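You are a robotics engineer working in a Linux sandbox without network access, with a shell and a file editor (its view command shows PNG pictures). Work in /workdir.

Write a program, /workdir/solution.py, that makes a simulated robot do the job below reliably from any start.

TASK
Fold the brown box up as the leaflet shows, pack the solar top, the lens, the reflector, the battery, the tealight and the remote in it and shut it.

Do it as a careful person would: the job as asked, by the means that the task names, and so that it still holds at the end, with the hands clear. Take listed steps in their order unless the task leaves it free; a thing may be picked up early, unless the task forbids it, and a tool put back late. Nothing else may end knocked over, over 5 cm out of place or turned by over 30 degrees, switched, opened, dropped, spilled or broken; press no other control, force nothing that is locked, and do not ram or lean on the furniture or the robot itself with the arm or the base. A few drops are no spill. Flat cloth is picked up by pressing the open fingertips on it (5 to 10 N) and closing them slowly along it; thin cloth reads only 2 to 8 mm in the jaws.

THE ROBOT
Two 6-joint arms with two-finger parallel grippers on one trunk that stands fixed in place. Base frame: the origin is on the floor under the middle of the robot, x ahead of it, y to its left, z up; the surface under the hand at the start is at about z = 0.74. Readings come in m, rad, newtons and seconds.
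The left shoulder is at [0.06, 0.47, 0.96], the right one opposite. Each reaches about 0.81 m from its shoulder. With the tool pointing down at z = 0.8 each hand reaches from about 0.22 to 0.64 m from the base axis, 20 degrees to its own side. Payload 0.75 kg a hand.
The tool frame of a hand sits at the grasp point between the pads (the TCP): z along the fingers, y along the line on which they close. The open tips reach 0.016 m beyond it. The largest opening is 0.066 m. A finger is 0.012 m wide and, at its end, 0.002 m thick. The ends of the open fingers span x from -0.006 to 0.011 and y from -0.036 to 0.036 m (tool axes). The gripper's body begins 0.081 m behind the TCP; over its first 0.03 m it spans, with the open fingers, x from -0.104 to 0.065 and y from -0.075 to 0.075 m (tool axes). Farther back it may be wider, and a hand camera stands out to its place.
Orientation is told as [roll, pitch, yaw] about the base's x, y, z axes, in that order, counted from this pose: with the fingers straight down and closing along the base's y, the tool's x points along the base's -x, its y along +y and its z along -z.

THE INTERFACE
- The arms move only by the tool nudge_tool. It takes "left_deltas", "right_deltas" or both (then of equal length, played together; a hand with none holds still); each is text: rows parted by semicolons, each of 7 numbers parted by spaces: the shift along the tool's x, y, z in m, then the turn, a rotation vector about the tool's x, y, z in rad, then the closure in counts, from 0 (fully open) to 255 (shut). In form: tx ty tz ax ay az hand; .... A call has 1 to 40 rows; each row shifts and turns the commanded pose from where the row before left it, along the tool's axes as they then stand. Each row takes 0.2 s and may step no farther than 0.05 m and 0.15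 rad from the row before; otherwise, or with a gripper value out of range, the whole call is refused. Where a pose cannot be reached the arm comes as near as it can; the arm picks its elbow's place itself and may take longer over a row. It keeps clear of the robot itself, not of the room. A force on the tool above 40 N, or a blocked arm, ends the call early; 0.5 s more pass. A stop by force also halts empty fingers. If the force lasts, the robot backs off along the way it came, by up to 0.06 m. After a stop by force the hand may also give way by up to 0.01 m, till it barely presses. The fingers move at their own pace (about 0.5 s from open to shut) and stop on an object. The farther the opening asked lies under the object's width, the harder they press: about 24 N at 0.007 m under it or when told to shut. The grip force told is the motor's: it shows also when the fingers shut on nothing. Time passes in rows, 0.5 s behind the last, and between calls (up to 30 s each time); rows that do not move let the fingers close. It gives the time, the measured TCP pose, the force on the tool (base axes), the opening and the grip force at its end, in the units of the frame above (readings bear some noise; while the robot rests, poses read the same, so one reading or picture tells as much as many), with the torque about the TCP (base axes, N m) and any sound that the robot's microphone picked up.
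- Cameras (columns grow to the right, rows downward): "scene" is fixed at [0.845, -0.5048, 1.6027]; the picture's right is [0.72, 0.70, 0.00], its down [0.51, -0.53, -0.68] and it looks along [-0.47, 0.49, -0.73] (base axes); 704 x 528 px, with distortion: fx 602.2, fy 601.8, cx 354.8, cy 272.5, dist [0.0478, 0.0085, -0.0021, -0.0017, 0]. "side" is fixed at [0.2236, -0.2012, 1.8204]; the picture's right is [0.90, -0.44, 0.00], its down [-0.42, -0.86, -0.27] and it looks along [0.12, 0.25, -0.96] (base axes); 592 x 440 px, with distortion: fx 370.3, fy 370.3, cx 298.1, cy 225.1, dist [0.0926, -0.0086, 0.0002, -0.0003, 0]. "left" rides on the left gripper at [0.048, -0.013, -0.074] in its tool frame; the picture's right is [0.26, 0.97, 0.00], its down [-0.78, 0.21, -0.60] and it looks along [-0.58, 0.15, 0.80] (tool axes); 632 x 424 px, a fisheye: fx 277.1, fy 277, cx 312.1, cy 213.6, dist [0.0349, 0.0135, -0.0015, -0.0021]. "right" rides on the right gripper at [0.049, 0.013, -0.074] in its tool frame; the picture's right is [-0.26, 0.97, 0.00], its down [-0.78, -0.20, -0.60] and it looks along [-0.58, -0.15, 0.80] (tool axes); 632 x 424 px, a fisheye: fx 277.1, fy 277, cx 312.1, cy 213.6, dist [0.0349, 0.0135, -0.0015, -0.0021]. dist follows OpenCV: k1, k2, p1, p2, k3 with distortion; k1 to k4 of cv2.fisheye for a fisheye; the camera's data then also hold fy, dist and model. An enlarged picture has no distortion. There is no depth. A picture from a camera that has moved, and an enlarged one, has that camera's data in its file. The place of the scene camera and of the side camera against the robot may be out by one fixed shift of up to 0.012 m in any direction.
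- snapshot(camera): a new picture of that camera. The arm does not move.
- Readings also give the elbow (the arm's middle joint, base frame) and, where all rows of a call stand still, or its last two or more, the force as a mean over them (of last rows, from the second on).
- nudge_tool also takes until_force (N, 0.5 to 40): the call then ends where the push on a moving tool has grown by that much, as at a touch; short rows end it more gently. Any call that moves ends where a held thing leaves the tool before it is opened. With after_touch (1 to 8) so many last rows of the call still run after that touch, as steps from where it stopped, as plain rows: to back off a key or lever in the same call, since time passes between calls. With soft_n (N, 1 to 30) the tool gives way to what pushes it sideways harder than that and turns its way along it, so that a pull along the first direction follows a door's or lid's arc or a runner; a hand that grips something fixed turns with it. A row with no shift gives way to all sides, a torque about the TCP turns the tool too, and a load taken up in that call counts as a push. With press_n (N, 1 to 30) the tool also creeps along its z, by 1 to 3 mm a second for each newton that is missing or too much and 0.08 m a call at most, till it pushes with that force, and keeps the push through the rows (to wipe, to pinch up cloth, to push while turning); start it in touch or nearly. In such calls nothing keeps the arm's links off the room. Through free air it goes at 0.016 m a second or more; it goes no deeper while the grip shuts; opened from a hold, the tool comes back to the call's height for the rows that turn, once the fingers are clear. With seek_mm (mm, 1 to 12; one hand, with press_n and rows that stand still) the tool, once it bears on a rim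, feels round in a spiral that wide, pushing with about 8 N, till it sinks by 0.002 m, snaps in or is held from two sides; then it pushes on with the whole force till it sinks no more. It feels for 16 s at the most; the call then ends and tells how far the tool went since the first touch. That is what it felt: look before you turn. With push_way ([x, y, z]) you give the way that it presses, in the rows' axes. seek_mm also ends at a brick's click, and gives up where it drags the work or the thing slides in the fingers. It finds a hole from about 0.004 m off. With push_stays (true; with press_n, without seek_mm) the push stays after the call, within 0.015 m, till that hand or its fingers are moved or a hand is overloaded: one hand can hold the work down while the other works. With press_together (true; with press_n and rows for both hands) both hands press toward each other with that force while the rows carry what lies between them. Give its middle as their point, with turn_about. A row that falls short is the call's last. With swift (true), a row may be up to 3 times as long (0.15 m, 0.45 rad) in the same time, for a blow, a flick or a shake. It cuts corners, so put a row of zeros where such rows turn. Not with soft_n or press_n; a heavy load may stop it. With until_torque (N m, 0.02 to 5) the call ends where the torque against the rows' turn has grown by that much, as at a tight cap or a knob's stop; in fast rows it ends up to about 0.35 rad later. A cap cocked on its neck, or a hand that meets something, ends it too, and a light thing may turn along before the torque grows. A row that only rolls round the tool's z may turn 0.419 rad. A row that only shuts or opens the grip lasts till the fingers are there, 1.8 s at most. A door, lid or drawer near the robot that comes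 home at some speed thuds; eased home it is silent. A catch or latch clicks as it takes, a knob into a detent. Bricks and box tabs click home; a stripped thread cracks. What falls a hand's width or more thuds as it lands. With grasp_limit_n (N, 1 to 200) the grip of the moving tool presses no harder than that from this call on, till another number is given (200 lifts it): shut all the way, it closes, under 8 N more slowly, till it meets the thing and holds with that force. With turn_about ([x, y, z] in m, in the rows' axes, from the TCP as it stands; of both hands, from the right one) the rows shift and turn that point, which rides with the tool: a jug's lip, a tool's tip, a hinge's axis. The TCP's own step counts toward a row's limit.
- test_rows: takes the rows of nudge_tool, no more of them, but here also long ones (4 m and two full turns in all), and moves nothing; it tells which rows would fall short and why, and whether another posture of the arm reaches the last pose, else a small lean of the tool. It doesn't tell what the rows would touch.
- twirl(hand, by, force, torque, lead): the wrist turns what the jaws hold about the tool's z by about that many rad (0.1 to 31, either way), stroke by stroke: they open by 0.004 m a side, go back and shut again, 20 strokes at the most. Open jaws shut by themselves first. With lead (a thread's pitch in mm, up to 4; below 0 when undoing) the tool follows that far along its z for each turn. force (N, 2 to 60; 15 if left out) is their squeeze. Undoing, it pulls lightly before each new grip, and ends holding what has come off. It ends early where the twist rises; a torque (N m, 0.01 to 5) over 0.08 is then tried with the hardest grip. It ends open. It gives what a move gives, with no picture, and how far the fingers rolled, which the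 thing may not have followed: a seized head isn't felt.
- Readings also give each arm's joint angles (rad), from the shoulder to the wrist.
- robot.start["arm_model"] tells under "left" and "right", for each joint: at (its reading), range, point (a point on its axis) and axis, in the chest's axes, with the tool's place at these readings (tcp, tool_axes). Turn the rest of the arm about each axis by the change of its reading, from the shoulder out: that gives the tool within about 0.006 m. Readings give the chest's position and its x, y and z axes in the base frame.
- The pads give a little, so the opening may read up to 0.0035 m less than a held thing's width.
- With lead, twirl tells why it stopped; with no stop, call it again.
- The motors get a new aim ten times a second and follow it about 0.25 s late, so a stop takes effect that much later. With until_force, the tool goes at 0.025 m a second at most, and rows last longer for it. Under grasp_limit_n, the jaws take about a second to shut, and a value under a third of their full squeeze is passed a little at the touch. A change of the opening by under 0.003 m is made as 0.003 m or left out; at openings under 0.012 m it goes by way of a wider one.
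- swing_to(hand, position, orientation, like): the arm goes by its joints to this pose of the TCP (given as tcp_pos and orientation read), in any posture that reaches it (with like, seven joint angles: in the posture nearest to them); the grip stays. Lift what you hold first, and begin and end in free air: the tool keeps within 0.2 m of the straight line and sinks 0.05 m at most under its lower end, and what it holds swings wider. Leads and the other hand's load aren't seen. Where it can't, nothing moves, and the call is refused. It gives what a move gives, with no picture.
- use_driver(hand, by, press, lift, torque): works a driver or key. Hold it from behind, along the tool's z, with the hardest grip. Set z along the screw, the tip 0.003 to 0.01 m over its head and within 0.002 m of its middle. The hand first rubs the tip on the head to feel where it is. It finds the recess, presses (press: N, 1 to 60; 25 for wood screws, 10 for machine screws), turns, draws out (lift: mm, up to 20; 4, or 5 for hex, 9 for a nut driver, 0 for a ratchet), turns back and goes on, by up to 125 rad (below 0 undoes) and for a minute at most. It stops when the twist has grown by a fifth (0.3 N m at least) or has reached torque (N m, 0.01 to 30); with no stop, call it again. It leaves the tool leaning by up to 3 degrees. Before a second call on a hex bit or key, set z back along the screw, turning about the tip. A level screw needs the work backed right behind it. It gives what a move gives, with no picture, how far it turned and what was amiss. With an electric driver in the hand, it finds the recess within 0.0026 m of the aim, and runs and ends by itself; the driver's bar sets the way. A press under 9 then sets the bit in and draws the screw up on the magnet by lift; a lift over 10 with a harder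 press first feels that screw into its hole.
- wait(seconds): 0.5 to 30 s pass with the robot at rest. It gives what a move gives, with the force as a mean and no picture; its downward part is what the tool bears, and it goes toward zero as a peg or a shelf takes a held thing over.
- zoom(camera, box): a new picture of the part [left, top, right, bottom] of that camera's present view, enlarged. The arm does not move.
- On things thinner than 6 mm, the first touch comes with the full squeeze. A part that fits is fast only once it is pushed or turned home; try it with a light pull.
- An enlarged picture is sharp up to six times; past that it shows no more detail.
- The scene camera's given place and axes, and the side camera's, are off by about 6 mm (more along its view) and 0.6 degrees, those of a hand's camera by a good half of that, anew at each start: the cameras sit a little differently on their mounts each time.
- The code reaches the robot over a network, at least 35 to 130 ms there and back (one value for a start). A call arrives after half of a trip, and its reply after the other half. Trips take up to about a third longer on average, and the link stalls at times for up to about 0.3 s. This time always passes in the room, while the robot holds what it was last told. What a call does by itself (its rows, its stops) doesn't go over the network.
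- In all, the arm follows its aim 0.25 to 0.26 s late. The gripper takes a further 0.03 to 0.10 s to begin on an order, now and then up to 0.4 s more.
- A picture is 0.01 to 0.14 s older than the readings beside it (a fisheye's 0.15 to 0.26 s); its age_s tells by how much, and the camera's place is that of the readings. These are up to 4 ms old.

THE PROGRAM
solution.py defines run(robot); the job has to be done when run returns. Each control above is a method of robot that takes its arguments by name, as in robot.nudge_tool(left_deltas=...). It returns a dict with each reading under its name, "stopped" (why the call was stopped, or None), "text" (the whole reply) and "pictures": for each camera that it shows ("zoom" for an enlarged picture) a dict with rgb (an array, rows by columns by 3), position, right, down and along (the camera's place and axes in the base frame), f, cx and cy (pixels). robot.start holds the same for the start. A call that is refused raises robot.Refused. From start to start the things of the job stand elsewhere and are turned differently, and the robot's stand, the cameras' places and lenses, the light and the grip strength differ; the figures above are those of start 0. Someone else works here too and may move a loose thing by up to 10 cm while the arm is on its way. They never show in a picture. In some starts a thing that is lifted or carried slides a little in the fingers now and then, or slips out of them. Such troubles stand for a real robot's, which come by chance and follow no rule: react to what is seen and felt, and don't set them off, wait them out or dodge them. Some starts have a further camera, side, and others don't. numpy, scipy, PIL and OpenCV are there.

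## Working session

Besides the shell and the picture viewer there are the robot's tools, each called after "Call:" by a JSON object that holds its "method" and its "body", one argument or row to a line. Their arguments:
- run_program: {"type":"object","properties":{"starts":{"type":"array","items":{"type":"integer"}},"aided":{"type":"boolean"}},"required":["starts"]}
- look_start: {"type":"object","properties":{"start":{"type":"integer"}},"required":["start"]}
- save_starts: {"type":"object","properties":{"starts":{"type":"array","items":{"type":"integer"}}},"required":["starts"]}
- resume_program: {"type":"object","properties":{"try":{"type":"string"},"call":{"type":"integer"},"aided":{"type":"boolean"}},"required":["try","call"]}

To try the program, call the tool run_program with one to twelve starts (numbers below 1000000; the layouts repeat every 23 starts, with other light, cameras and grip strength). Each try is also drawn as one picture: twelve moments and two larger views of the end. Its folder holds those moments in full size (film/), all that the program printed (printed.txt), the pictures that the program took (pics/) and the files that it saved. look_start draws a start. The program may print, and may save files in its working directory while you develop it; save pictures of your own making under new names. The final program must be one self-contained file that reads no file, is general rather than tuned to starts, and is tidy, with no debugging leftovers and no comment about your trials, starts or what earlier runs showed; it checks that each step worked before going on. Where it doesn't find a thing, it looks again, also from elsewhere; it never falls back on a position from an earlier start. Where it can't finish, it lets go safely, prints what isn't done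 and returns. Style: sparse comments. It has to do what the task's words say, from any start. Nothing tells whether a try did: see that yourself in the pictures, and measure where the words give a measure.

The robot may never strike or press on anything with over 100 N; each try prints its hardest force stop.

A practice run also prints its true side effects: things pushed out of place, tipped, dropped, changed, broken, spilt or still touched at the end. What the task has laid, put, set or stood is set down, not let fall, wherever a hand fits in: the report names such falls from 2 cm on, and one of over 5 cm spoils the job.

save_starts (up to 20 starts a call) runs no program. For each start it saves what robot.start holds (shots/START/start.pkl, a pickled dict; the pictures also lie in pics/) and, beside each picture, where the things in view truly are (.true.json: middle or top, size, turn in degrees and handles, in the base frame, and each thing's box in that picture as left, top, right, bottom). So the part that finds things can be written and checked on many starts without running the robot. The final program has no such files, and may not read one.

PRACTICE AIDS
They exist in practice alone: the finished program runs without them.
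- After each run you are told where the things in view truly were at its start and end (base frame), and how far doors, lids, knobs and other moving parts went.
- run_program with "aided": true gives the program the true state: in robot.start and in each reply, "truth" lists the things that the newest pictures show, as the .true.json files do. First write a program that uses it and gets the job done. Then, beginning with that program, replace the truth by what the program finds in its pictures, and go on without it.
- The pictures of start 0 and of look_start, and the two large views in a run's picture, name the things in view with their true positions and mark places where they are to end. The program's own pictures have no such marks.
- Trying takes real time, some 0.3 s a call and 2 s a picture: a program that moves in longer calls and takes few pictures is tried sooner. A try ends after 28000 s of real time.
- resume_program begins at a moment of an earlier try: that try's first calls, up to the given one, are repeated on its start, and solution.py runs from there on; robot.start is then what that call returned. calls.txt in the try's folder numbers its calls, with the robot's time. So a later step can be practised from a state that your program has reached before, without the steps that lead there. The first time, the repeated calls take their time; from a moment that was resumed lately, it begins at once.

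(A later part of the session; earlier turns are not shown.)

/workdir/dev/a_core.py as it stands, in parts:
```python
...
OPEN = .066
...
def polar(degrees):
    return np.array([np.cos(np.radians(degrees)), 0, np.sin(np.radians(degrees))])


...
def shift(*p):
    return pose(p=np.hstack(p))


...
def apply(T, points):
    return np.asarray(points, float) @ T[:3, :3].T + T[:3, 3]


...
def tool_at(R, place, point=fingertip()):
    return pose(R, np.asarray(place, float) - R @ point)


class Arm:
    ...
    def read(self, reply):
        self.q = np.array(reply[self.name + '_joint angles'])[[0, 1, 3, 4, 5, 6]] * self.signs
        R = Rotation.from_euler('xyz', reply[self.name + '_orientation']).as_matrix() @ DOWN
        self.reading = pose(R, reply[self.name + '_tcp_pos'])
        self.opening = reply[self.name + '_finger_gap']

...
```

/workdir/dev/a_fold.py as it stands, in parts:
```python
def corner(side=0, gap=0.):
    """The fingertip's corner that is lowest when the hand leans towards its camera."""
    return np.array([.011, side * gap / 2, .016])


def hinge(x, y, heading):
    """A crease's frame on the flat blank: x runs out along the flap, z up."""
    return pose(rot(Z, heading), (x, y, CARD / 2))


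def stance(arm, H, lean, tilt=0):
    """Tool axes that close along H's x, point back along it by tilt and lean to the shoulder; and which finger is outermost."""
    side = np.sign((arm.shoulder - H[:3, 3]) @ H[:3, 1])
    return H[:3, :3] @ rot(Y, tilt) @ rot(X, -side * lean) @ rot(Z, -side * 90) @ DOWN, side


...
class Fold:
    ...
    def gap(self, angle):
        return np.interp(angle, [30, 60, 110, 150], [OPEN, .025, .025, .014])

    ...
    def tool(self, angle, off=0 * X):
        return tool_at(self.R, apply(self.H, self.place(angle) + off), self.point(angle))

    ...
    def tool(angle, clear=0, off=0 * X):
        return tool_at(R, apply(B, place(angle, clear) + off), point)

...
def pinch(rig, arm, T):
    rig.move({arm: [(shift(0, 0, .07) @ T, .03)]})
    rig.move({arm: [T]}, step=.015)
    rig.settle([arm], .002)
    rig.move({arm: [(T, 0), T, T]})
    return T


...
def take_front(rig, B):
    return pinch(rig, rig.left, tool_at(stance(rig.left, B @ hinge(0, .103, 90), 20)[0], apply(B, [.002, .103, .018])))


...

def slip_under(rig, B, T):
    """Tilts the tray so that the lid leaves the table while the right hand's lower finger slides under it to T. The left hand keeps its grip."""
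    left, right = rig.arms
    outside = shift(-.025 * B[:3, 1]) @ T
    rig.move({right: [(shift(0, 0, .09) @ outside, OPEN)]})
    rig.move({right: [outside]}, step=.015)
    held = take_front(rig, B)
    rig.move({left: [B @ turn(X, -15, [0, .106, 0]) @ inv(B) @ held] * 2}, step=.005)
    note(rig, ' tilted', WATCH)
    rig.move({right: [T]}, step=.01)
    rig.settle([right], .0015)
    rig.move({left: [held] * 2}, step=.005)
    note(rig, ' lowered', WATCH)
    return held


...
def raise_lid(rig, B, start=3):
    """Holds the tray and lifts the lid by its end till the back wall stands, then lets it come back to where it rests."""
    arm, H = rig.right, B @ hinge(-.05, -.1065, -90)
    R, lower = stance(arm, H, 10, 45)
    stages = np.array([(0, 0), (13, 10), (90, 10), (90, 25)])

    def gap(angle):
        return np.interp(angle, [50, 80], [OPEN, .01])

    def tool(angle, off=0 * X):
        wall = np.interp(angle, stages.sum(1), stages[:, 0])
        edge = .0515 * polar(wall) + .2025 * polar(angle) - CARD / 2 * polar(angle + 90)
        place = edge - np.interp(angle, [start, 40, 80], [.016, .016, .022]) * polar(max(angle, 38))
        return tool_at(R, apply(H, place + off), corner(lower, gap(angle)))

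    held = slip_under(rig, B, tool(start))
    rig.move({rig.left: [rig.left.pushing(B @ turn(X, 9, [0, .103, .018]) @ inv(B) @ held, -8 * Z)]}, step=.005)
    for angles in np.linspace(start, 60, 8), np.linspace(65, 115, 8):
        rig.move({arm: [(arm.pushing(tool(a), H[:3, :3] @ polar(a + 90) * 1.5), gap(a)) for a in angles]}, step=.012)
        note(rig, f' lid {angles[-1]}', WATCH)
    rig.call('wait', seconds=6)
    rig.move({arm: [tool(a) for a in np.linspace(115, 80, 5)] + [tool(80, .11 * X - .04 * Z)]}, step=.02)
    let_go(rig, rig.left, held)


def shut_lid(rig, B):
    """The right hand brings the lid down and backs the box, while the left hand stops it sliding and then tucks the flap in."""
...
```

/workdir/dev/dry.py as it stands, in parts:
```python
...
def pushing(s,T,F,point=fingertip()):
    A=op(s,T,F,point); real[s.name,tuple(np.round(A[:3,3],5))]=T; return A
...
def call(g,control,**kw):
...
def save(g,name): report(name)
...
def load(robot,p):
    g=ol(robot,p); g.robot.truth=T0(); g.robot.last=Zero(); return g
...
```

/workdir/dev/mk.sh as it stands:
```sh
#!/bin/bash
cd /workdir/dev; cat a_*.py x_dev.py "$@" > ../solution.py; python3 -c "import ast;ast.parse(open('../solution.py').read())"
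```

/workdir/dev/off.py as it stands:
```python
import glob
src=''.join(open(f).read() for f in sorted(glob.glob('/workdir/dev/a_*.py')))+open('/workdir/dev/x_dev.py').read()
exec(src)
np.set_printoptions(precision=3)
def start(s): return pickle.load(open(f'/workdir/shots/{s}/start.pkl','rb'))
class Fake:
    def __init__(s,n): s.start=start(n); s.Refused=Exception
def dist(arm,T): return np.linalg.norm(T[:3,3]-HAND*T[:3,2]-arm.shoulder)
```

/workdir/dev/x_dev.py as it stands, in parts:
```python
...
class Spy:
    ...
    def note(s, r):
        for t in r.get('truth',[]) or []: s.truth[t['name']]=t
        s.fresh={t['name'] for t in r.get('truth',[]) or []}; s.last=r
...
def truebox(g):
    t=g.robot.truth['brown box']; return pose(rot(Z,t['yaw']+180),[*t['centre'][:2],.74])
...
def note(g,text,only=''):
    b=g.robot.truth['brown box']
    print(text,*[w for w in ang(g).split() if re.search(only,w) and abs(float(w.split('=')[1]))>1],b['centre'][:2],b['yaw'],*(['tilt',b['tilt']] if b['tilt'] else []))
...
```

```bash
cd /workdir/dev; for f in x10 x13 x16 x18 x19 x20; do echo "#### $f"; cat $f.py; done
```

```text
#### x10
def polar(a): return np.array([np.cos(np.radians(a)),0,np.sin(np.radians(a))])
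def state(g): b=g.robot.truth['brown box']; return f"{ang(g)} box {b['centre']} {b['yaw']} {b['tilt']}"
def drag(g,B,G,spots):
    T=lambda a,C,z=CARD: tool_at(stance(a,C,25)[0],apply(C,[*spots[a],z]),corner())
    g.move({a:[(T(a,B,.05),.02)] for a in spots}); g.move({a:[T(a,B,.008)] for a in spots},step=.015); g.settle(list(spots),.002)
    v=to_vector(inv(B)@G); way=unit(G[:3,3]-B[:3,3]); F=-12*Z+4*way
    g.move({a:[a.pushing(T(a,B),-12*Z,corner())] for a in spots},step=.005)
    g.move({a:[a.pushing(T(a,B@from_vector(v*t)),F,corner()) for t in (.1,.5,1)] for a in spots},step=.008); tell(g,'drag',*spots)
    g.move({a:[shift(0,0,.004)@a.now,shift(0,0,.05)@a.now] for a in spots},step=.01)
def biglift(g,H,arm,hold,reach,lean,al,Fn,top,floor=True):
    R0,s=stance(arm,H,lean,al); P=corner(s,OPEN)
    def where(): return apply(inv(H)@arm.now,P)
    def push(steps,step=.003,R=R0):
        F=[H[:3,:3]@np.array(f,float) for p,f in steps]
        return g.move({arm:[arm.pushing(tool_at(R,apply(H,p),P),f,P) for (p,_),f in zip(steps,F)],hold.arm:[hold.against(f) for f in F]},step=step)
    def t(tag): print(tag,1000*where(),state(g))
    g.move({arm:[(tool_at(R0,apply(H,[reach+.008,0,.06]),P),OPEN)]})
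    g.move({arm:[tool_at(R0,apply(H,[reach+.006,0,.004]),P)]},step=.01)
    if floor:
        push([([reach+.005,0,-.0015],[0,0,-5])]); z0=where()[2]; t('down')
        push([([reach-.002,0,z0],[-4,0,-5])]); t('touch')
    else:
        z0=0; push([([reach+.005,0,z0],[0,0,0])]); g.settle([arm]); push([([reach-.003,0,z0],[-2,0,0])]); t('touch')
    p0=where(); push([(p0,[-Fn,0,-3*floor])]); t('in'); p0=where(); a=0
    def at(a,k=1): return p0+reach*(polar(a)-X),k*(-Fn*polar(a)+(.5+.04*a)*polar(a+90))
    while a<top:
        steps=[at(a+2),at(a+5),at(a+10)]; a+=10
        push(steps,step=.006); e=where()-steps[-1][0]; t(f' a {a} e {1000*e@polar(a):.1f} {1000*e@polar(a+90):.1f}')
        if e@polar(a)<-.012: break
    g.call('wait',seconds=5)
    low=max(.5*(a-15),3)
    push([at(b,.6) for b in np.linspace(a,low,5)]+[(at(low)[0]+[.015,0,0],[0,0,0])],step=.01); t('released')
    g.move({arm:[shift(0,0,.03)@arm.goal]})
def squeeze(g,B,y,starts,top=150,reach=.05,al=8,lean=35):
    Hs={g.left:B@hinge(-.1015,y+.01,180),g.right:B@hinge(.1015,y-.01,0)}; u=polar(83-al); d=.007
    def place(a):
        if a<83-al: e=reach*polar(a)-.0015*polar(a+90); return e-u*min(d,e[2]/u[2])
        return (reach-d)*polar(a)-.0015*polar(a+90)
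    gap=lambda a: np.interp(a,[30,60],[OPEN,.025])
    def T(arm,a,out=0):
        R,s=stance(arm,Hs[arm],lean,al); P=corner(s,gap(a)); return tool_at(R,apply(Hs[arm],place(a)+out*X),P),P
    def where(arm,a): return apply(inv(Hs[arm])@arm.now,T(arm,a)[1])
    def t(tag): print(tag,*[f"{1000*where(m,a)} {np.round(g.robot.last[m.name+'_ft_force'])}" for m in Hs],state(g))
    a=starts
    g.move({m:[(shift(0,0,.05)@T(m,a,.008)[0],OPEN),T(m,a,.008)[0]] for m in Hs},step=.015); g.settle(list(Hs),.0015); extra={m:0 for m in Hs}
    g.move({m:[T(m,a)[0]] for m in Hs},step=.004); t('touch')
    while a<top:
        ways={m:[] for m in Hs}
        for _ in range(2):
            a=min(a+6,top)
            for m in Hs:
                Ta,P=T(m,a); size=extra[m]+3+.17*a; way=polar(a+90) if a>90 else -X/np.sin(np.radians(max(a,25)))
                ways[m].append((m.pushing(Ta,Hs[m][:3,:3]@way*size,P),gap(a)))
        ok=g.move(ways,step=.005); e={m:(where(m,a)-place(a))@polar(a+90) for m in Hs}
        for m in Hs: extra[m]-=400*(e[m] if a>115 else np.mean(list(e.values())))
        t(f' a {a} F {size:.0f} e {1000*np.array(list(e.values()))}')
        if not ok: break
    g.call('wait',seconds=12); t('held')
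    g.move({m:[T(m,b)[0] for b in np.arange(a,75,-10)]+[T(m,80,.008)[0],shift(0,0,.05)@T(m,80,.008)[0]] for m in Hs},step=.008); t('rest')
def run(robot):
    g=load(robot,'024_start7/drag'); L,R=g.left,g.right; g.call('wait',seconds=.5)
    drag(g,truebox(g),shift(.395,-.09,.74),{L:(0,.13),R:(0,-.22)}); print(state(g))
    B=truebox(g); y=-.015
    hold=Hold(g,L,B,(-.122,y),35); tell(g,'hold',L)
    biglift(g,B@hinge(-.1015,y,0),R,hold,.253,30,12,11,40)
    hold.release(.05); print(state(g)); save(g,'one')
    B=truebox(g)
    hold=Hold(g,R,B,(.122,y),30); tell(g,'hold',R)
    biglift(g,B@hinge(.1015,y,180),L,hold,.252,35,8,6,40,False)
    hold.release(.05); print(state(g)); save(g,'two')
    squeeze(g,truebox(g),y,10); save(g,'sides')
#### x13
WATCH='side'
def run(robot):
    global WATCH, note
    g=load(robot,'029_start7/two'); L,R=g.left,g.right; g.call('wait',seconds=.5); y=-.005
    loud=note; note=lambda g,t,o='': loud(g,t,o) if re.search(r' a 1[56]\d',t) or not t.startswith(' a') else 0
    B=truebox(g); hold=Hold(g,L,B,(-.07,y),35,20).press()
    Fold(g,R,B@hinge(.1015,y,0),.05,12).push(hold,162); hold.release(); note(g,'far')
    B=truebox(g); hold=Hold(g,R,B,(.06,y-.01),30,20).press()
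    Fold(g,L,B@hinge(-.1015,y,180),.05,12).push(hold,162); hold.release(); note(g,'near'); save(g,'sides')
    note=lambda g,t,o='': loud(g,t,o) if not t.startswith(' a') else 0
    B=truebox(g); hold=Hold(g,R,B,(0,-.08),30,15).press()
    fold_ear(g,L,truebox(g),-1,1); fold_ear(g,L,truebox(g),1,1); note(g,'ear'); hold.release()
    g.move({R:[shift(0,-.1,0)@R.goal]})
    B=truebox(g); hold=Hold(g,L,B,(0,.08),30,15).press()
    fold_ear(g,R,truebox(g),-1,-1); fold_ear(g,R,truebox(g),1,-1); note(g,'ear'); hold.release(); save(g,'ears')
    note=loud; WATCH='fwall|top|inner'
    B=truebox(g); hold=Hold(g,L,B,(0,.14),35,20).press(); tip_up(g,R,B,1); hold.release(); note(g,'tip'); save(g,'tip')
    B=truebox(g); f=Fold(g,L,B@shift(0,0,.002)@hinge(-.045,.161,90),.0525,20,True,38); note(g,'under',WATCH)
    hold=Hold(g,R,B,(.02,.13),40,20,.01); f.push(hold,135); hold.release(); note(g,'mid'); save(g,'mid')
#### x16
WATCH='fwall|top|inner|fear'
def run(robot):
    g=load(robot,'036_start7/rolled'); L,R=g.left,g.right; H=g.H
    hold=object.__new__(Hold); hold.rig,hold.arm,hold.force,hold.hover,hold.T=g,R,20,.005,g.hold
    Rm,o=stance(L,H,25,-5)
    def T(x,z,gap): return tool_at(Rm,apply(H,[x,0,z]),corner(-o,gap))
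    def t(tag): note(g,f"{tag} B {1000*apply(inv(H)@L.now,corner(-o,L.opening))[[0,2]]} gap {1000*L.opening:.1f} {g.robot.last['left_finger_force']} F {np.round(g.robot.last['left_ft_force'])}",WATCH)
    def go(x,z,gap,cmd,F):
        F=H[:3,:3]@np.array([F[0],0,F[1]]); A=L.pushing(T(x,z,gap),F,corner(-o,gap)); g.move({L:[(A,cmd),A],R:[hold.against(F)]},step=.004)
    go(-.031,.0015,.033,.033,(0,-8)); t('down')
    go(-.0135,.005,.016,0,(0,0)); t('shut'); g.call('wait',seconds=3); t('wait'); save(g,'pinched')
    go(-.0095,.005,.009,0,(0,-8)); t('d8')
    go(-.0095,.005,.009,0,(0,-16)); t('d16')
    go(-.0095,.005,.009,.005,(0,-8)); t('loose')
    go(-.0095,.005,.009,.008,(0,-8)); t('looser')
    go(-.0095,.005,.009,.011,(0,-8)); t('looser')
    go(-.0095,.005,.009,.014,(0,-8)); t('looser')
    g.robot.snapshot(camera='right')
    g.move({L:[(L.now,.03),L.now,L.now],R:[hold.against(0*Z)]}); g.move({L:[shift(0,0,.08)@L.goal]},step=.015)
    hold.release(); note(g,'front'); save(g,'front'); g.look('right'); g.look('left')
#### x18
WATCH='bwall|lid'
def run(robot):
    g=load(robot,'038_start7/seated'); L,R=g.left,g.right; g.call('wait',seconds=.5)
    B=truebox(g); Rm,o=stance(L,B@hinge(0,.1,180),-5,28); T=tool_at(Rm,apply(B,[0,.0995,.053]))
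    g.move({L:[(shift(0,0,.04)@T,0),shift(0,0,.006)@T]}); g.settle([L],.002); g.move({L:[L.pushing(T,-15*Z)]*2},step=.004); g.move({L:[shift(0,0,.005)@T,shift(0,0,.06)@T]},step=.01); note(g,'seat','fwall|top|inner')
    g.move({R:[pose(R.goal[:3,:3],[.4,-.2,.88])]}); carry(g,L,truebox(g),shift(.39,.02,.74)); note(g,'carried',WATCH)
    B=truebox(g); hold=Hold(g,R,B,(0,-.14),35,20).press(); tip_up(g,L,B,-1,45); hold.release(); note(g,'tip',WATCH)
    g.move({R:[pose(R.goal[:3,:3],[.35,-.35,.95])]})
    save(g,'tray')
    g.look('scene')
    for n in ITEMS: pack(g,L,n,trueitem(g,n),truebox(g))
    carry(g,L,truebox(g),shift(.385,.165,.74)); note(g,'carried',WATCH); save(g,'packed')
    B=truebox(g); hold=Hold(g,L,B,(.035,-.27),45,20,.015); note(g,'hover',WATCH)
    raise_wing(g,R,hold,B,1); note(g,'raised',WATCH); save(g,'wing')
#### x19
WATCH='bwall|lid'
def run(robot):
    global note
    g=load(robot,'039_start7/wing'); L,R=g.left,g.right; g.call('wait',seconds=.5)
    loud=note; note=lambda g,t,o='': loud(g,t,o) if re.search(r' a (17|80|22)| w 45',t) or not t.startswith((' a',' w')) else 0
    B=truebox(g); hold=object.__new__(Hold); hold.rig,hold.arm,hold.force,hold.hover=g,L,20,.015; hold.T=tool_at(stance(L,B,45)[0],apply(B,[.035,-.27,CARD]),corner())
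    Fold(g,R,B@hinge(.098,-.315,0),.041,20).push(hold,170); hold.release(.04); note(g,'far',WATCH); save(g,'w1')
    B=truebox(g); hold=Hold(g,L,B,(-.035,-.265),45,20,.015); raise_wing(g,R,hold,B,-1); note(g,'raised',WATCH)
    Fold(g,R,truebox(g)@hinge(-.098,-.315,180),.041,20).push(hold,170); hold.release(.04); note(g,'near',WATCH); save(g,'w2')
    B=truebox(g); hold=Hold(g,L,B,(0,-.28),45,20,.015)
    Fold(g,R,B@hinge(0,-.3605,-90),.0425,12,10,40).push(hold,80,.5); hold.release(); note(g,'flap',WATCH); save(g,'flap')
    note=loud
    raise_lid(g,truebox(g)); note(g,'up',WATCH); save(g,'up')
    shut_lid(g,truebox(g)); g.call('wait',seconds=20); note(g,'shut',WATCH); save(g,'shut')
#### x20
WATCH='bwall|lid'
def run(robot):
    global note
    g=load(robot,'040_start7/w1'); L,R=g.left,g.right; g.call('wait',seconds=.5)
    loud=note; note=lambda g,t,o='': loud(g,t,o) if re.search(r' a (17|80|22|14)| w 45',t) or not t.startswith((' a',' w')) else 0
    carry(g,truebox(g),shift(.395,.175,.74))
    hold=raise_wing(g,truebox(g),-1); note(g,'raised',WATCH)
    Fold(g,R,truebox(g)@hinge(-.098,-.315,180),.041,20).touch().push(hold,176); hold.release(.04); note(g,'near',WATCH); save(g,'w2')
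    B=truebox(g); f=Fold(g,R,B@hinge(0,-.3605,-90),.0425,12,10,40); let_go(g,L,slip_under(g,B,f.tool(12)))
    hold=Hold(g,L,B,(0,-.28),45,20,.015)
    f.push(hold,80,.5); hold.release(); note(g,'flap',WATCH); save(g,'flap')
    note=loud
    raise_lid(g,truebox(g)); note(g,'up',WATCH); save(g,'up')
    shut_lid(g,truebox(g)); g.call('wait',seconds=20); note(g,'shut',WATCH); save(g,'shut')
```

```bash
cd /workdir; ls runs | tail -5; ls runs/040_start7; ls runs/040_start7/film; ls start0/pics
```

```text
036_start7
037_start7
038_start7
039_start7
040_start7
calls.txt
film
film.png
flap.pkl
printed.txt
shut.pkl
solution.py
up.pkl
w1.pkl
w2.pkl
00_544s.png
01_573s.png
02_607s.png
03_675s.png
04_712s.png
05_750s.png
06_789s.png
07_832s.png
08_879s.png
09_976s.png
10_1030s.png
11_1056s.png
000_left.json
000_left.png
000_right.json
000_right.png
000_scene.json
000_scene.png
000_side.json
000_side.png
```

View /workdir/start0/pics/000_scene.png

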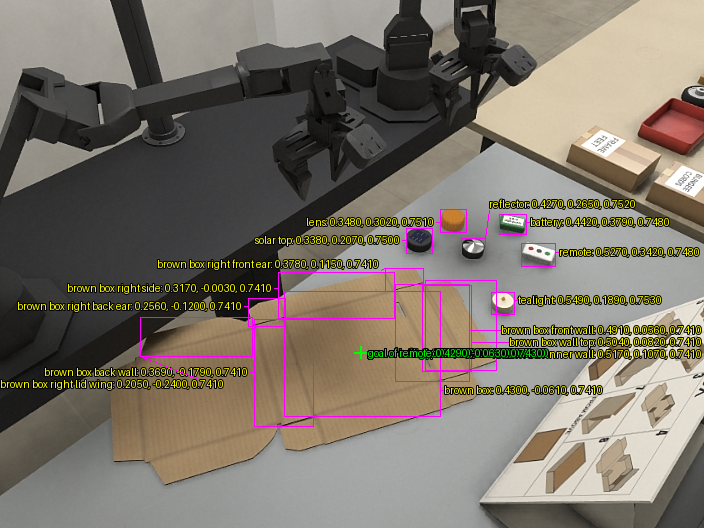

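```bash
cd /workdir/dev; python3 - <<'E'
s=open('a_fold.py').read()
s=s.replace("""    return pinch(rig, rig.left, tool_at(stance(rig.left, B @ hinge(0, .103, 90), 20)[0], apply(B, [.002, .103, .018])))
""","""    lean = np.interp(B[1, 3], [-.05, .1], [20, -3])
    return pinch(rig, rig.left, tool_at(stance(rig.left, B @ hinge(0, .103, 90), lean)[0], apply(B, [.002, .103, .018])))
""")
open('a_fold.py','w').write(s)
E
python3 dry.py x20.py .385,.166,0 && ./mk.sh x20.py
```

```text
w2 55 calls: hands=0.005 l.bodyz=0.028 l.fingerz=0.007 l.joint=0.202 l.leaflet=0.150 l.q4=0.403 l.reach=0.042 l.xmin=0.289 r.bodyz=0.035 r.fingerz=0.005 r.joint=0.228 r.leaflet=0.159 r.q4=0.319 r.reach=0.116 r.xmin=0.194
flap 29 calls: hands=0.065 l.bodyz=0.028 l.fingerz=0.007 l.joint=0.125 l.leaflet=0.150 l.q4=0.435 l.reach=0.056 l.xmin=0.289 r.bodyz=0.040 r.fingerz=0.004 r.joint=0.685 r.leaflet=0.168 r.q4=0.533 r.reach=0.258 r.xmin=0.322
up 14 calls: hands=0.061 l.bodyz=0.082 l.fingerz=0.024 l.joint=0.348 l.leaflet=0.150 l.q4=0.577 l.reach=0.057 l.xmin=0.343 r.bodyz=0.032 r.fingerz=0.004 r.joint=0.505 r.leaflet=0.214 r.q4=0.496 r.reach=0.049 r.xmin=0.272
shut 23 calls: hands=0.108 l.bodyz=0.048 l.fingerz=0.042 l.joint=0.714 l.leaflet=0.151 l.q4=0.612 l.reach=0.199 l.xmin=0.336 r.bodyz=0.028 r.fingerz=0.023 r.joint=0.343 r.leaflet=0.216 r.q4=0.270 r.reach=0.082 r.xmin=0.274
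```

Call:
{"method": "resume_program", "body": {
  "try": "040_start7",
  "call": 502,
  "aided": true
}}

```text
start 7: the program ran to its end; ended at 1108 s after 139 calls; force stops 0; side effects: none; picture: runs/041_start7/film.png
truly, at the start (base frame, m): brown box middle [0.462, -0.051, 0.741], turned -179.0 degrees; solar top middle [0.328, 0.237, 0.75], turned 12.0 degrees; brown box inside top [0.462, -0.053, 0.743], turned -179.0 degrees; lens middle [0.311, 0.319, 0.751], turned 13.0 degrees; reflector middle [0.423, 0.219, 0.752], turned 0.0 degrees; battery middle [0.46, 0.361, 0.748], turned 7.0 degrees; tealight middle [0.532, 0.234, 0.753], turned 45.0 degrees; remote middle [0.632, 0.242, 0.748], turned 14.0 degrees; brown box right front ear middle [0.332, 0.079, 0.741], turned to -0.0 degrees (shut 90.0, open 0.0); brown box right side middle [0.335, -0.054, 0.741], turned to 0.0 degrees (shut 90.0, open 0.0); brown box inner wall middle [0.458, 0.138, 0.741], turned to 0.0 degrees (shut 90.0, open 0.0); brown box wall top middle [0.459, 0.11, 0.741], turned to -0.0 degrees (shut 90.0, open 0.0); brown box front wall middle [0.459, 0.081, 0.741], turned to -0.0 degrees (shut 90.0, open 0.0); brown box right back ear middle [0.337, -0.185, 0.741], turned to 0.0 degrees (shut 90.0, open 0.0); brown box left front ear middle [0.586, 0.084, 0.741], turned to -0.0 degrees (shut 90.0, open 0.0); brown box back wall middle [0.464, -0.184, 0.741], turned to -0.0 degrees (shut 90.0, open 0.0)
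truly, at the end (base frame, m): brown box middle [0.408, 0.169, 0.741], turned -178.0 degrees; solar top middle [0.448, 0.114, 0.753], turned 2.0 degrees; brown box inside top [0.408, 0.168, 0.743], turned -178.0 degrees; lens middle [0.367, 0.115, 0.754], turned 16.0 degrees; reflector middle [0.446, 0.17, 0.755], turned 1.0 degrees; battery middle [0.367, 0.173, 0.751], turned -89.0 degrees; tealight middle [0.365, 0.229, 0.756], turned 16.0 degrees; remote middle [0.448, 0.23, 0.751], turned -89.0 degrees; brown box wall top middle [0.405, 0.273, 0.793], turned to 85.1 degrees (shut 90.0, open 0.0); brown box right back ear middle [0.338, 0.063, 0.767], turned to 87.9 degrees (shut 90.0, open 0.0); brown box inner wall middle [0.405, 0.269, 0.768], turned to 94.0 degrees (shut 90.0, open 0.0); brown box back wall middle [0.411, 0.037, 0.741], turned to 0.0 degrees (shut 90.0, open 0.0); brown box front wall middle [0.404, 0.276, 0.767], turned to 89.5 degrees (shut 90.0, open 0.0); brown box right front ear middle [0.332, 0.27, 0.767], turned to 89.6 degrees (shut 90.0, open 0.0); brown box left back ear middle [0.483, 0.067, 0.767], turned to 88.3 degrees (shut 90.0, open 0.0); brown box right lid wing middle [0.323, -0.096, 0.761], turned to 101.9 degrees (shut 90.0, open 0.0)
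truly, parts that move: brown box right front ear turns from 90 (shut) to 0 (open) degrees: -0 at the start, -0 to 89.6 on the way, 89.6 at the end; brown box right side turns from 90 (shut) to 0 (open) degrees: 0 at the start, 0 to 89.9 on the way, 89.9 at the end; brown box inner wall turns from 90 (shut) to 0 (open) degrees: 0 at the start, 0 to 94.4 on the way, 94 at the end; brown box wall top turns from 90 (shut) to 0 (open) degrees: -0 at the start, -0 to 89 on the way, 85.1 at the end; brown box front wall turns from 90 (shut) to 0 (open) degrees: -0 at the start, -0 to 89.5 on the way, 89.5 at the end; brown box right back ear turns from 90 (shut) to 0 (open) degrees: 0 at the start, 0 to 90.1 on the way, 87.9 at the end; brown box left front ear turns from 90 (shut) to 0 (open) degrees: -0 at the start, -0 to -0 on the way, -0 at the end; brown box back wall turns from 90 (shut) to 0 (open) degrees: -0 at the start, -0.1 to 3.2 on the way, 0 at the end
.7 b -3.1 0.1 Flidwing=94.9 Nlidwing=167.0 [0.401, 0.177] -180.0
 a 176 e 2.0 1.0 b -4.3 -0.3 Flidwing=94.9 Nlidwing=172.0 [0.401, 0.177] -180.0
 a 176 e 1.0 0.3 b -4.9 -0.4 Flidwing=94.9 Nlidwing=170.4 [0.401, 0.177] -180.0
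 a 176 e 0.5 -0.4 b -5.2 -0.2 Flidwing=94.9 Nlidwing=169.4 [0.401, 0.177] -180.0
back Flidwing=94.9 Nlidwing=144.6 [0.401, 0.177] -179.0
back Flidwing=94.9 Nlidwing=135.0 [0.401, 0.177] -179.0
near Flidwing=94.9 Nlidwing=102.0 [0.401, 0.178] -180.0
saved w2 call 562
 tilted lid=-4.0 Flidwing=94.9 Nlidwing=102.0 [0.401, 0.18] -180.0 tilt 12
 lowered Flidwing=94.9 Nlidwing=102.0 [0.403, 0.177] -179.0
 a 14 e -5.2 5.4 b 3.1 -3.3 Flidwing=94.9 lidflap=24.9 Nlidwing=102.0 [0.403, 0.179] -179.0
 a 80 e 0.2 0.8 b -1.8 -5.5 Flidwing=94.9 lidflap=79.8 Nlidwing=102.0 [0.403, 0.178] -179.0
 a 80 e 0.1 0.6 b -1.9 -5.8 Flidwing=94.9 lidflap=80.4 Nlidwing=102.0 [0.403, 0.178] -179.0
 a 80 e 0.2 0.0 b -2.0 -5.9 Flidwing=94.9 lidflap=79.8 Nlidwing=102.0 [0.404, 0.178] -179.0
back Flidwing=94.9 lidflap=53.4 Nlidwing=102.0 [0.404, 0.178] -179.0
back Flidwing=94.9 lidflap=53.3 Nlidwing=102.0 [0.404, 0.178] -179.0
flap Flidwing=94.9 lidflap=44.3 Nlidwing=102.0 [0.403, 0.178] -179.0
saved flap call 597
 tilted lid=-4.9 Flidwing=94.9 lidflap=16.5 Nlidwing=101.9 [0.403, 0.177] -179.0 tilt 10
 lowered Flidwing=94.9 lidflap=22.6 Nlidwing=101.9 [0.408, 0.185] -179.0
 lid 60.0 Nlidwing=101.9 [0.407, 0.178] -178.0
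 lid 115.0 Nlidwing=101.9 [0.407, 0.177] -178.0
up lidflap=24.4 Nlidwing=101.9 [0.408, 0.177] -178.0
saved up call 616
 a 85 e [-3.4 -2.8] Nlidwing=101.9 [0.407, 0.173] -178.0
 a 110 e [-5.   0.5] Nlidwing=101.9 [0.408, 0.17] -178.0
 a 125 e [-2.1 -2.2] [0.408, 0.169] -178.0
 a 135 e [ 2.6 -5.7] [0.408, 0.169] -178.0
 a 145 e [ 2.4 -6.1] [0.408, 0.169] -178.0
 a 155 e [ 3.8 -4.7] [0.408, 0.169] -178.0
 a 161 e [ 2.6 -1.4] [0.408, 0.169] -178.0
 a 161 e [ 1.9 -2.3] [0.408, 0.169] -178.0
 t 0.112 0.088 [107.1  -1.1  88.7] [0.408, 0.169] -178.0
 t 0.096 0.086 [87.   1.6 88.5] Nlidwing=101.9 [0.408, 0.169] -178.0
 t 0.083 0.084 [71.6  2.9 87.6] Nlidwing=101.9 [0.408, 0.169] -178.0
 t 0.085 0.07 [73.2  3.8 73.7] Nlidwing=101.9 [0.408, 0.169] -178.0
 t 0.087 0.056 [74.4  3.7 59.9] Nlidwing=101.9 [0.408, 0.169] -178.0
 t 0.087 0.053 [75.7  4.7 55.7] Nlidwing=101.9 [0.408, 0.169] -178.0
 out [0.408, 0.169] -178.0
 off Nlidwing=101.9 [0.408, 0.169] -178.0
 pressed Nlidwing=101.9 [0.408, 0.169] -178.0
shut Nlidwing=101.9 [0.408, 0.169] -178.0
saved shut call 641
```

View /workdir/runs/041_start7/film.png

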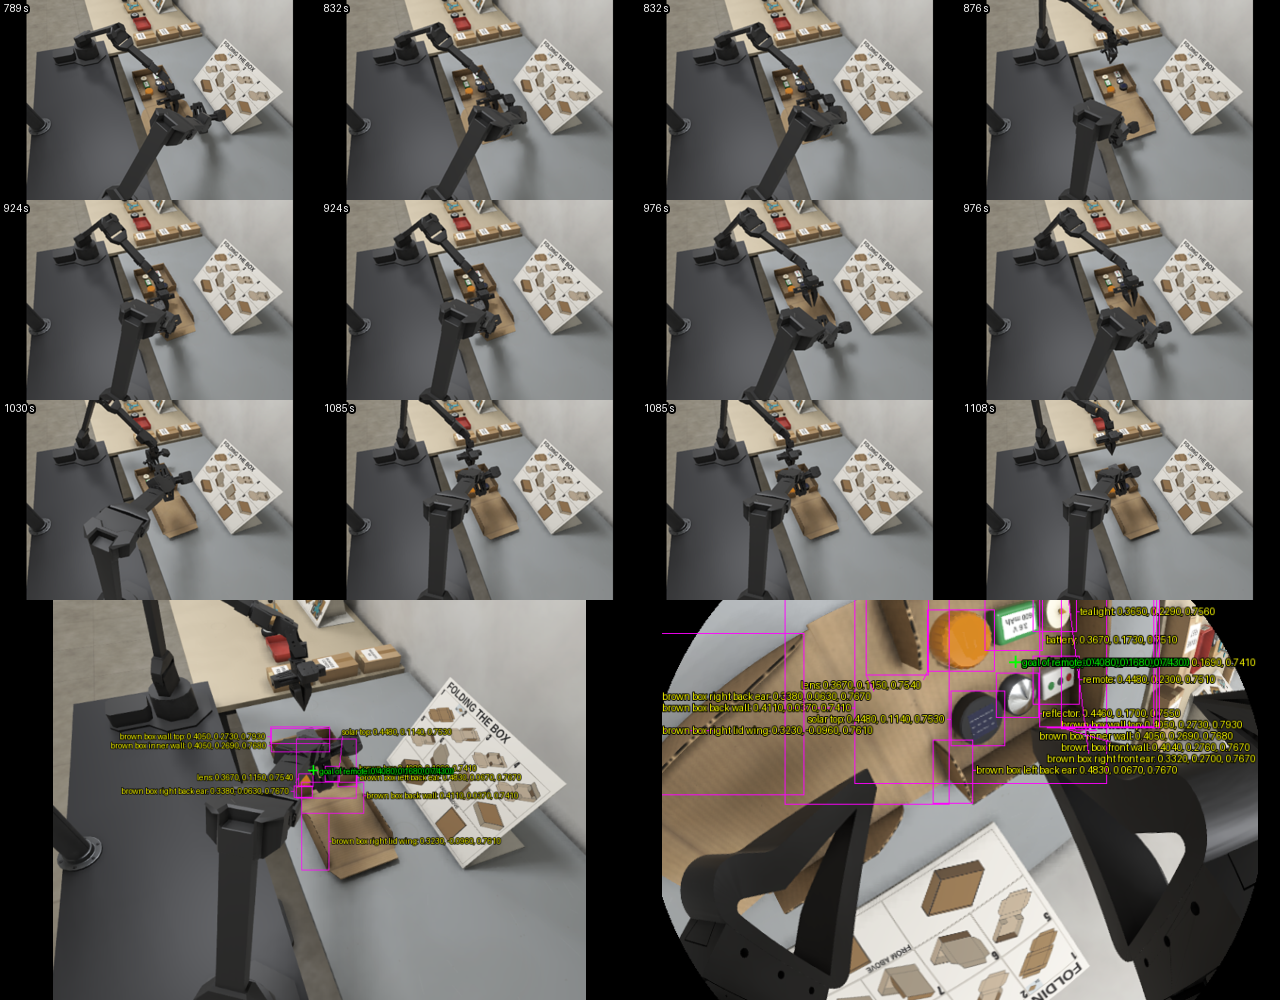

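```bash
cd /workdir/runs/041_start7; head -20 printed.txt; ls film; sed -n '598,620p' calls.txt | cut -c1-100
```

```text
 tilted lid=-4.4 [0.396, 0.177] 180.0 tilt 12
 lowered [0.398, 0.174] -180.0
 w 45 e [-0.8  1.4  1.2] Flidwing=94.9 Nlidwing=40.9 [0.401, 0.177] -180.0
 w 45 e [-0.   1.9  2. ] Flidwing=94.9 Nlidwing=41.8 [0.401, 0.177] -180.0
raised Flidwing=94.9 Nlidwing=21.4 [0.401, 0.177] -180.0
 a 22 e -1.3 1.8 b 0.8 -1.1 Flidwing=94.9 Nlidwing=26.7 [0.401, 0.177] -180.0
 a 142 e 0.2 0.3 b -2.1 0.3 Flidwing=94.9 Nlidwing=133.7 [0.401, 0.177] -180.0
 a 172 e 1.2 0.7 b -3.1 0.1 Flidwing=94.9 Nlidwing=167.0 [0.401, 0.177] -180.0
 a 176 e 2.0 1.0 b -4.3 -0.3 Flidwing=94.9 Nlidwing=172.0 [0.401, 0.177] -180.0
 a 176 e 1.0 0.3 b -4.9 -0.4 Flidwing=94.9 Nlidwing=170.4 [0.401, 0.177] -180.0
 a 176 e 0.5 -0.4 b -5.2 -0.2 Flidwing=94.9 Nlidwing=169.4 [0.401, 0.177] -180.0
back Flidwing=94.9 Nlidwing=144.6 [0.401, 0.177] -179.0
back Flidwing=94.9 Nlidwing=135.0 [0.401, 0.177] -179.0
near Flidwing=94.9 Nlidwing=102.0 [0.401, 0.178] -180.0
saved w2 call 562
 tilted lid=-4.0 Flidwing=94.9 Nlidwing=102.0 [0.401, 0.18] -180.0 tilt 12
 lowered Flidwing=94.9 Nlidwing=102.0 [0.403, 0.177] -179.0
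 a 14 e -5.2 5.4 b 3.1 -3.3 Flidwing=94.9 lidflap=24.9 Nlidwing=102.0 [0.403, 0.179] -179.0
 a 80 e 0.2 0.8 b -1.8 -5.5 Flidwing=94.9 lidflap=79.8 Nlidwing=102.0 [0.403, 0.178] -179.0
 a 80 e 0.1 0.6 b -1.9 -5.8 Flidwing=94.9 lidflap=80.4 Nlidwing=102.0 [0.403, 0.178] -179.0
00_789s.png
01_832s.png
02_832s.png
03_876s.png
04_924s.png
05_924s.png
06_976s.png
07_976s.png
08_1030s.png
09_1085s.png
10_1085s.png
11_1108s.png
598 1005.1 s nudge_tool
599 1006.9 s nudge_tool
600 1012.0 s nudge_tool
601 1013.5 s nudge_tool
602 1014.5 s nudge_tool
603 1015.8 s nudge_tool
604 1017.8 s nudge_tool
605 1018.9 s nudge_tool
606 1019.7 s nudge_tool
607 1020.5 s nudge_tool
608 1021.4 s nudge_tool
609 1022.2 s nudge_tool
610 1024.1 s nudge_tool
611 1025.5 s nudge_tool
612 1030.5 s nudge_tool
613 1034.8 s nudge_tool
614 1041.4 s wait
615 1044.9 s nudge_tool
616 1046.7 s nudge_tool
617 1049.1 s nudge_tool
618 1051.0 s nudge_tool
619 1053.0 s nudge_tool
620 1054.8 s nudge_tool
```

```bash
cd /workdir/dev
python3 - <<'E'
s=open('a_fold.py').read()
s=s.replace("def slip_under(rig, B, T):","def slip_under(rig, B, T, run_up=.025):").replace("outside = shift(-.025 * B[:3, 1]) @ T","outside = shift(-run_up * B[:3, 1]) @ T")
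s=s.replace("held = slip_under(rig, B, tool(start))","held = slip_under(rig, B, tool(start), .06)")
open('a_fold.py','w').write(s)
E
cat > x21.py <<'E'
WATCH='bwall|lid'
def run(robot):
    g=load(robot,'041_start7/flap'); L,R=g.left,g.right; g.call('wait',seconds=.5)
    raise_lid(g,truebox(g)); note(g,'up',WATCH); save(g,'up')
    shut_lid(g,truebox(g)); g.call('wait',seconds=20); note(g,'shut',WATCH); save(g,'shut')
E
./mk.sh x21.py
```

```text
(no output)
```

Call:
{"method": "resume_program", "body": {
  "try": "041_start7",
  "call": 597,
  "aided": true
}}

```text
start 7: the program ran to its end; ended at 1106 s after 39 calls; force stops 0; side effects: none; picture: runs/042_start7/film.png
truly, at the start (base frame, m): brown box middle [0.462, -0.051, 0.741], turned -179.0 degrees; solar top middle [0.328, 0.237, 0.75], turned 12.0 degrees; brown box inside top [0.462, -0.053, 0.743], turned -179.0 degrees; lens middle [0.311, 0.319, 0.751], turned 13.0 degrees; reflector middle [0.423, 0.219, 0.752], turned 0.0 degrees; battery middle [0.46, 0.361, 0.748], turned 7.0 degrees; tealight middle [0.532, 0.234, 0.753], turned 45.0 degrees; remote middle [0.632, 0.242, 0.748], turned 14.0 degrees; brown box right front ear middle [0.332, 0.079, 0.741], turned to -0.0 degrees (shut 90.0, open 0.0); brown box right side middle [0.335, -0.054, 0.741], turned to 0.0 degrees (shut 90.0, open 0.0); brown box inner wall middle [0.458, 0.138, 0.741], turned to 0.0 degrees (shut 90.0, open 0.0); brown box wall top middle [0.459, 0.11, 0.741], turned to -0.0 degrees (shut 90.0, open 0.0); brown box front wall middle [0.459, 0.081, 0.741], turned to -0.0 degrees (shut 90.0, open 0.0); brown box right back ear middle [0.337, -0.185, 0.741], turned to 0.0 degrees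 (shut 90.0, open 0.0); brown box left front ear middle [0.586, 0.084, 0.741], turned to -0.0 degrees (shut 90.0, open 0.0); brown box back wall middle [0.464, -0.184, 0.741], turned to -0.0 degrees (shut 90.0, open 0.0)
truly, at the end (base frame, m): brown box middle [0.454, 0.4, 0.741], turned 174.0 degrees; solar top middle [0.487, 0.342, 0.753], turned -6.0 degrees; brown box inside top [0.453, 0.398, 0.743], turned 174.0 degrees; lens middle [0.407, 0.355, 0.754], turned 6.0 degrees; reflector middle [0.491, 0.395, 0.755], turned -6.0 degrees; battery middle [0.414, 0.412, 0.751], turned -97.0 degrees; tealight middle [0.419, 0.464, 0.756], turned 7.0 degrees; remote middle [0.501, 0.453, 0.751], turned -95.0 degrees; brown box lid flap middle [0.414, 0.035, 0.832], turned to -0.0 degrees (shut 90.0, open 0.0); brown box right lid wing middle [0.335, 0.163, 0.809], turned to 101.8 degrees (shut 90.0, open 0.0); brown box lid middle [0.426, 0.15, 0.789], turned to 6.5 degrees (shut 90.0, open 0.0); brown box right back ear middle [0.37, 0.305, 0.767], turned to 90.0 degrees (shut 90.0, open 0.0); brown box back wall middle [0.439, 0.269, 0.748], turned to 13.9 degrees (shut 90.0, open 0.0); brown box left lid wing middle [0.522, 0.143, 0.809], turned to 94.8 degrees (shut 90.0, open 0.0); brown box left back ear middle [0.515, 0.289, 0.767], turned to 89.0 degrees (shut 90.0, open 0.0); brown box right side middle [0.353, 0.411, 0.767], turned to 89.5 degrees (shut 90.0, open 0.0)
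truly, parts that move: brown box right front ear turns from 90 (shut) to 0 (open) degrees: -0 at the start, -0 to -0 on the way, -0 at the end; brown box right side turns from 90 (shut) to 0 (open) degrees: 0 at the start, 0 to 89.6 on the way, 89.5 at the end; brown box inner wall turns from 90 (shut) to 0 (open) degrees: 0 at the start, 0 to 94.4 on the way, 93.9 at the end; brown box wall top turns from 90 (shut) to 0 (open) degrees: -0 at the start, -0 to 89 on the way, 85.3 at the end; brown box front wall turns from 90 (shut) to 0 (open) degrees: -0 at the start, -0 to -0 on the way, -0 at the end; brown box right back ear turns from 90 (shut) to 0 (open) degrees: 0 at the start, 0 to 90.1 on the way, 90 at the end; brown box left front ear turns from 90 (shut) to 0 (open) degrees: -0 at the start, -0 to -0 on the way, -0 at the end; brown box back wall turns from 90 (shut) to 0 (open) degrees: -0 at the start, -0.1 to 25.3 on the way, 13.9 at the end
 tilted lidflap=41.9 lid=-3.7 Nlidwing=102.0 Flidwing=94.9 [0.404, 0.18] -179.0 tilt 12
 lowered lidflap=42.0 Nlidwing=101.9 Flidwing=94.9 [0.407, 0.178] -178.0
 lid 60.0 lidflap=42.0 lid=12.2 Nlidwing=101.9 Flidwing=94.9 [0.407, 0.177] -178.0
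stopped: stopped in row 19 (right hand): the held thing left the tool; the commanded pose is now the measured one
 lid 115.0 lidflap=-60.4 lid=21.2 Nlidwing=101.9 Flidwing=94.9 [0.407, 0.177] -178.0
up lidflap=-23.2 lid=8.4 Nlidwing=101.9 Flidwing=94.9 [0.408, 0.177] -178.0
saved up call 613
 a 85 e [-5.   3.5] lidflap=-24.8 lid=5.1 Nlidwing=101.9 bwall=22.1 [0.439, 0.32] 177.0
 a 110 e [-3.3  3.1] lidflap=-25.3 lid=5.9 Nlidwing=101.9 bwall=25.3 [0.445, 0.343] 175.0
 a 125 e [-0.6 -3.6] lidflap=-25.4 lid=6.1 Nlidwing=101.9 bwall=25.2 [0.447, 0.356] 175.0
 a 135 e [ 1.8 -2.4] lidflap=-24.2 lid=6.1 Nlidwing=101.9 bwall=23.8 [0.449, 0.363] 175.0
 a 145 e [ 1.8 -2.4] lidflap=-16.9 lid=7.1 Nlidwing=101.9 Flidwing=94.9 bwall=20.6 [0.451, 0.373] 175.0
 a 155 e [ 3.8 -4. ] lidflap=-1.6 lid=8.7 Nlidwing=101.8 Flidwing=94.9 bwall=15.7 [0.452, 0.385] 175.0
 a 161 e [ 2.6 -1.8] lidflap=3.8 lid=8.9 Nlidwing=101.8 Flidwing=94.9 bwall=14.7 [0.453, 0.39] 175.0
 a 161 e [ 2.  -1.9] lidflap=4.0 lid=9.0 Nlidwing=101.8 Flidwing=94.9 bwall=14.7 [0.453, 0.39] 174.0
 t 0.112 0.088 [107.9   0.7  87.8] lidflap=1.9 lid=8.4 Nlidwing=101.8 Flidwing=94.8 bwall=15.7 [0.453, 0.394] 174.0
 t 0.096 0.086 [87.2  2.5 89. ] lidflap=-3.5 lid=7.8 Nlidwing=101.8 Flidwing=94.8 bwall=18.0 [0.453, 0.398] 173.0
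 t 0.083 0.084 [71.5  3.1 88.5] lidflap=-5.9 lid=7.6 Nlidwing=101.8 Flidwing=94.8 bwall=18.8 [0.453, 0.399] 172.0
 t 0.085 0.07 [73.4  4.8 73.5] lidflap=-5.0 lid=7.5 Nlidwing=101.8 Flidwing=94.8 bwall=18.3 [0.454, 0.401] 172.0
 t 0.087 0.056 [73.9  4.9 61. ] lid=7.5 Nlidwing=101.8 Flidwing=94.8 bwall=16.4 [0.454, 0.403] 172.0
 t 0.087 0.053 [74.7  5.6 57.9] lidflap=4.4 lid=7.5 Nlidwing=101.8 Flidwing=94.8 bwall=15.1 [0.454, 0.405] 172.0
 out lidflap=15.6 lid=7.3 Nlidwing=101.8 Flidwing=94.8 bwall=11.2 [0.454, 0.401] 174.0
 off lid=6.5 Nlidwing=101.8 bwall=13.9 [0.454, 0.4] 174.0
 pressed lid=6.5 Nlidwing=101.8 Flidwing=94.8 bwall=13.9 [0.454, 0.4] 174.0
shut lid=6.5 Nlidwing=101.8 Flidwing=94.8 bwall=13.9 [0.454, 0.4] 174.0
saved shut call 636
```

View /workdir/runs/042_start7/film.png

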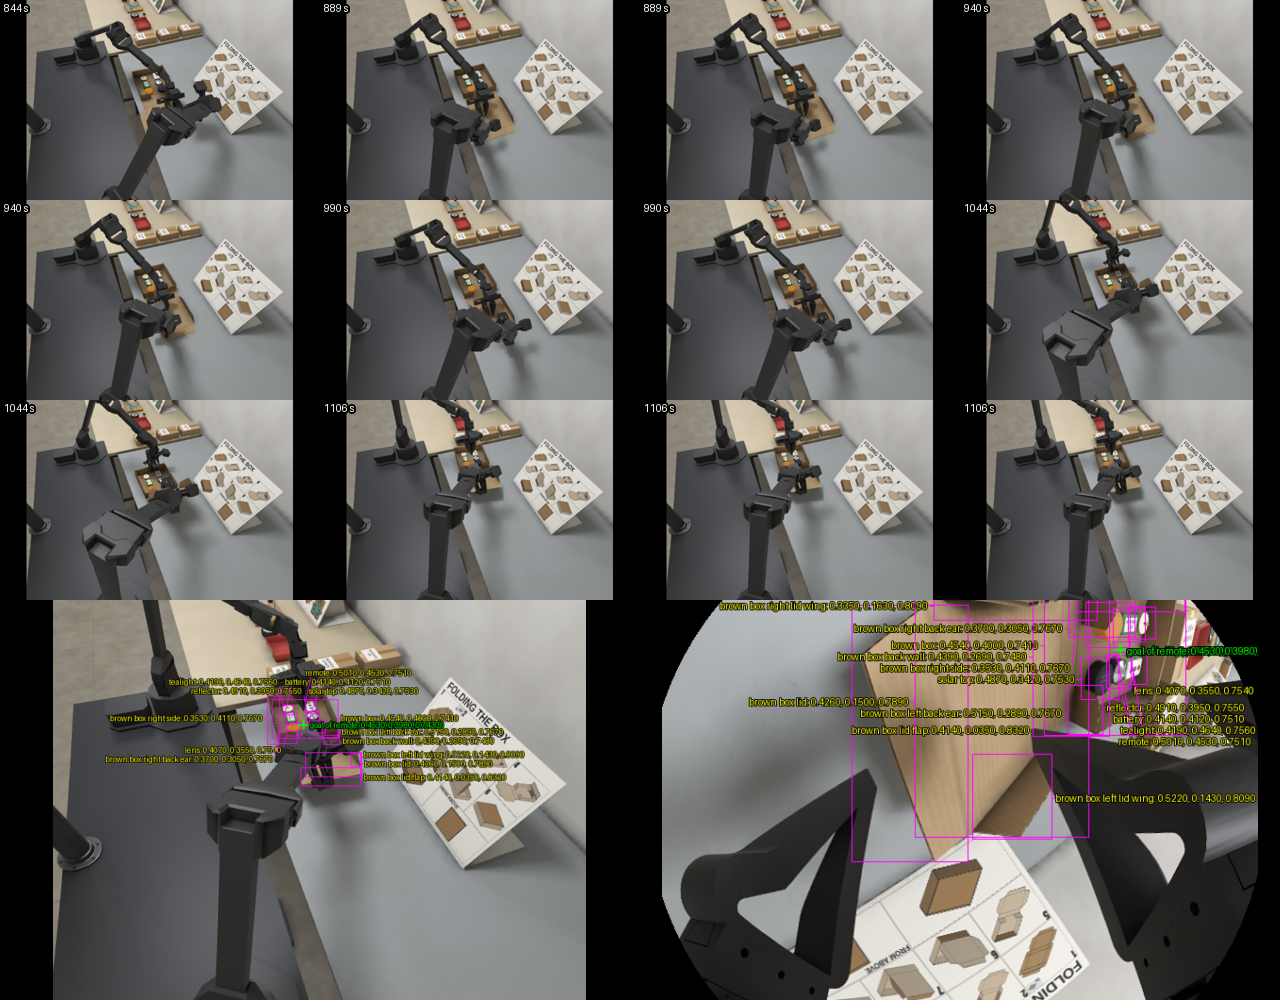

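```bash
cd /workdir/dev; python3 - <<'E'
s=open('a_fold.py').read()
s=s.replace("""    def gap(angle):
        return np.interp(angle, [50, 80], [OPEN, .01])

""","")
s=s.replace("corner(lower, gap(angle)))","corner(lower, OPEN))")
s=s.replace("[(arm.pushing(tool(a), H[:3, :3] @ polar(a + 90) * 1.5), gap(a)) for a in angles]","[arm.pushing(tool(a), H[:3, :3] @ polar(a + 90) * 1.5) for a in angles]")
s=s.replace("[.016, .016, .022]","[.016, .016, .018]")
open('a_fold.py','w').write(s)
E
python3 dry.py x21.py .403,.178,0; ./mk.sh x21.py
```

```text
up 15 calls: hands=0.067 l.bodyz=0.082 l.fingerz=0.024 l.joint=0.344 l.leaflet=0.142 l.q4=0.588 l.reach=0.055 l.xmin=0.351 r.bodyz=0.032 r.fingerz=0.004 r.joint=0.379 r.leaflet=0.206 r.q4=0.533 r.reach=0.018 r.xmin=0.280
shut 23 calls: hands=0.108 l.bodyz=0.048 l.fingerz=0.042 l.joint=0.701 l.leaflet=0.143 l.q4=0.626 l.reach=0.193 l.xmin=0.344 r.bodyz=0.028 r.fingerz=0.023 r.joint=0.321 r.leaflet=0.208 r.q4=0.268 r.reach=0.076 r.xmin=0.282
```

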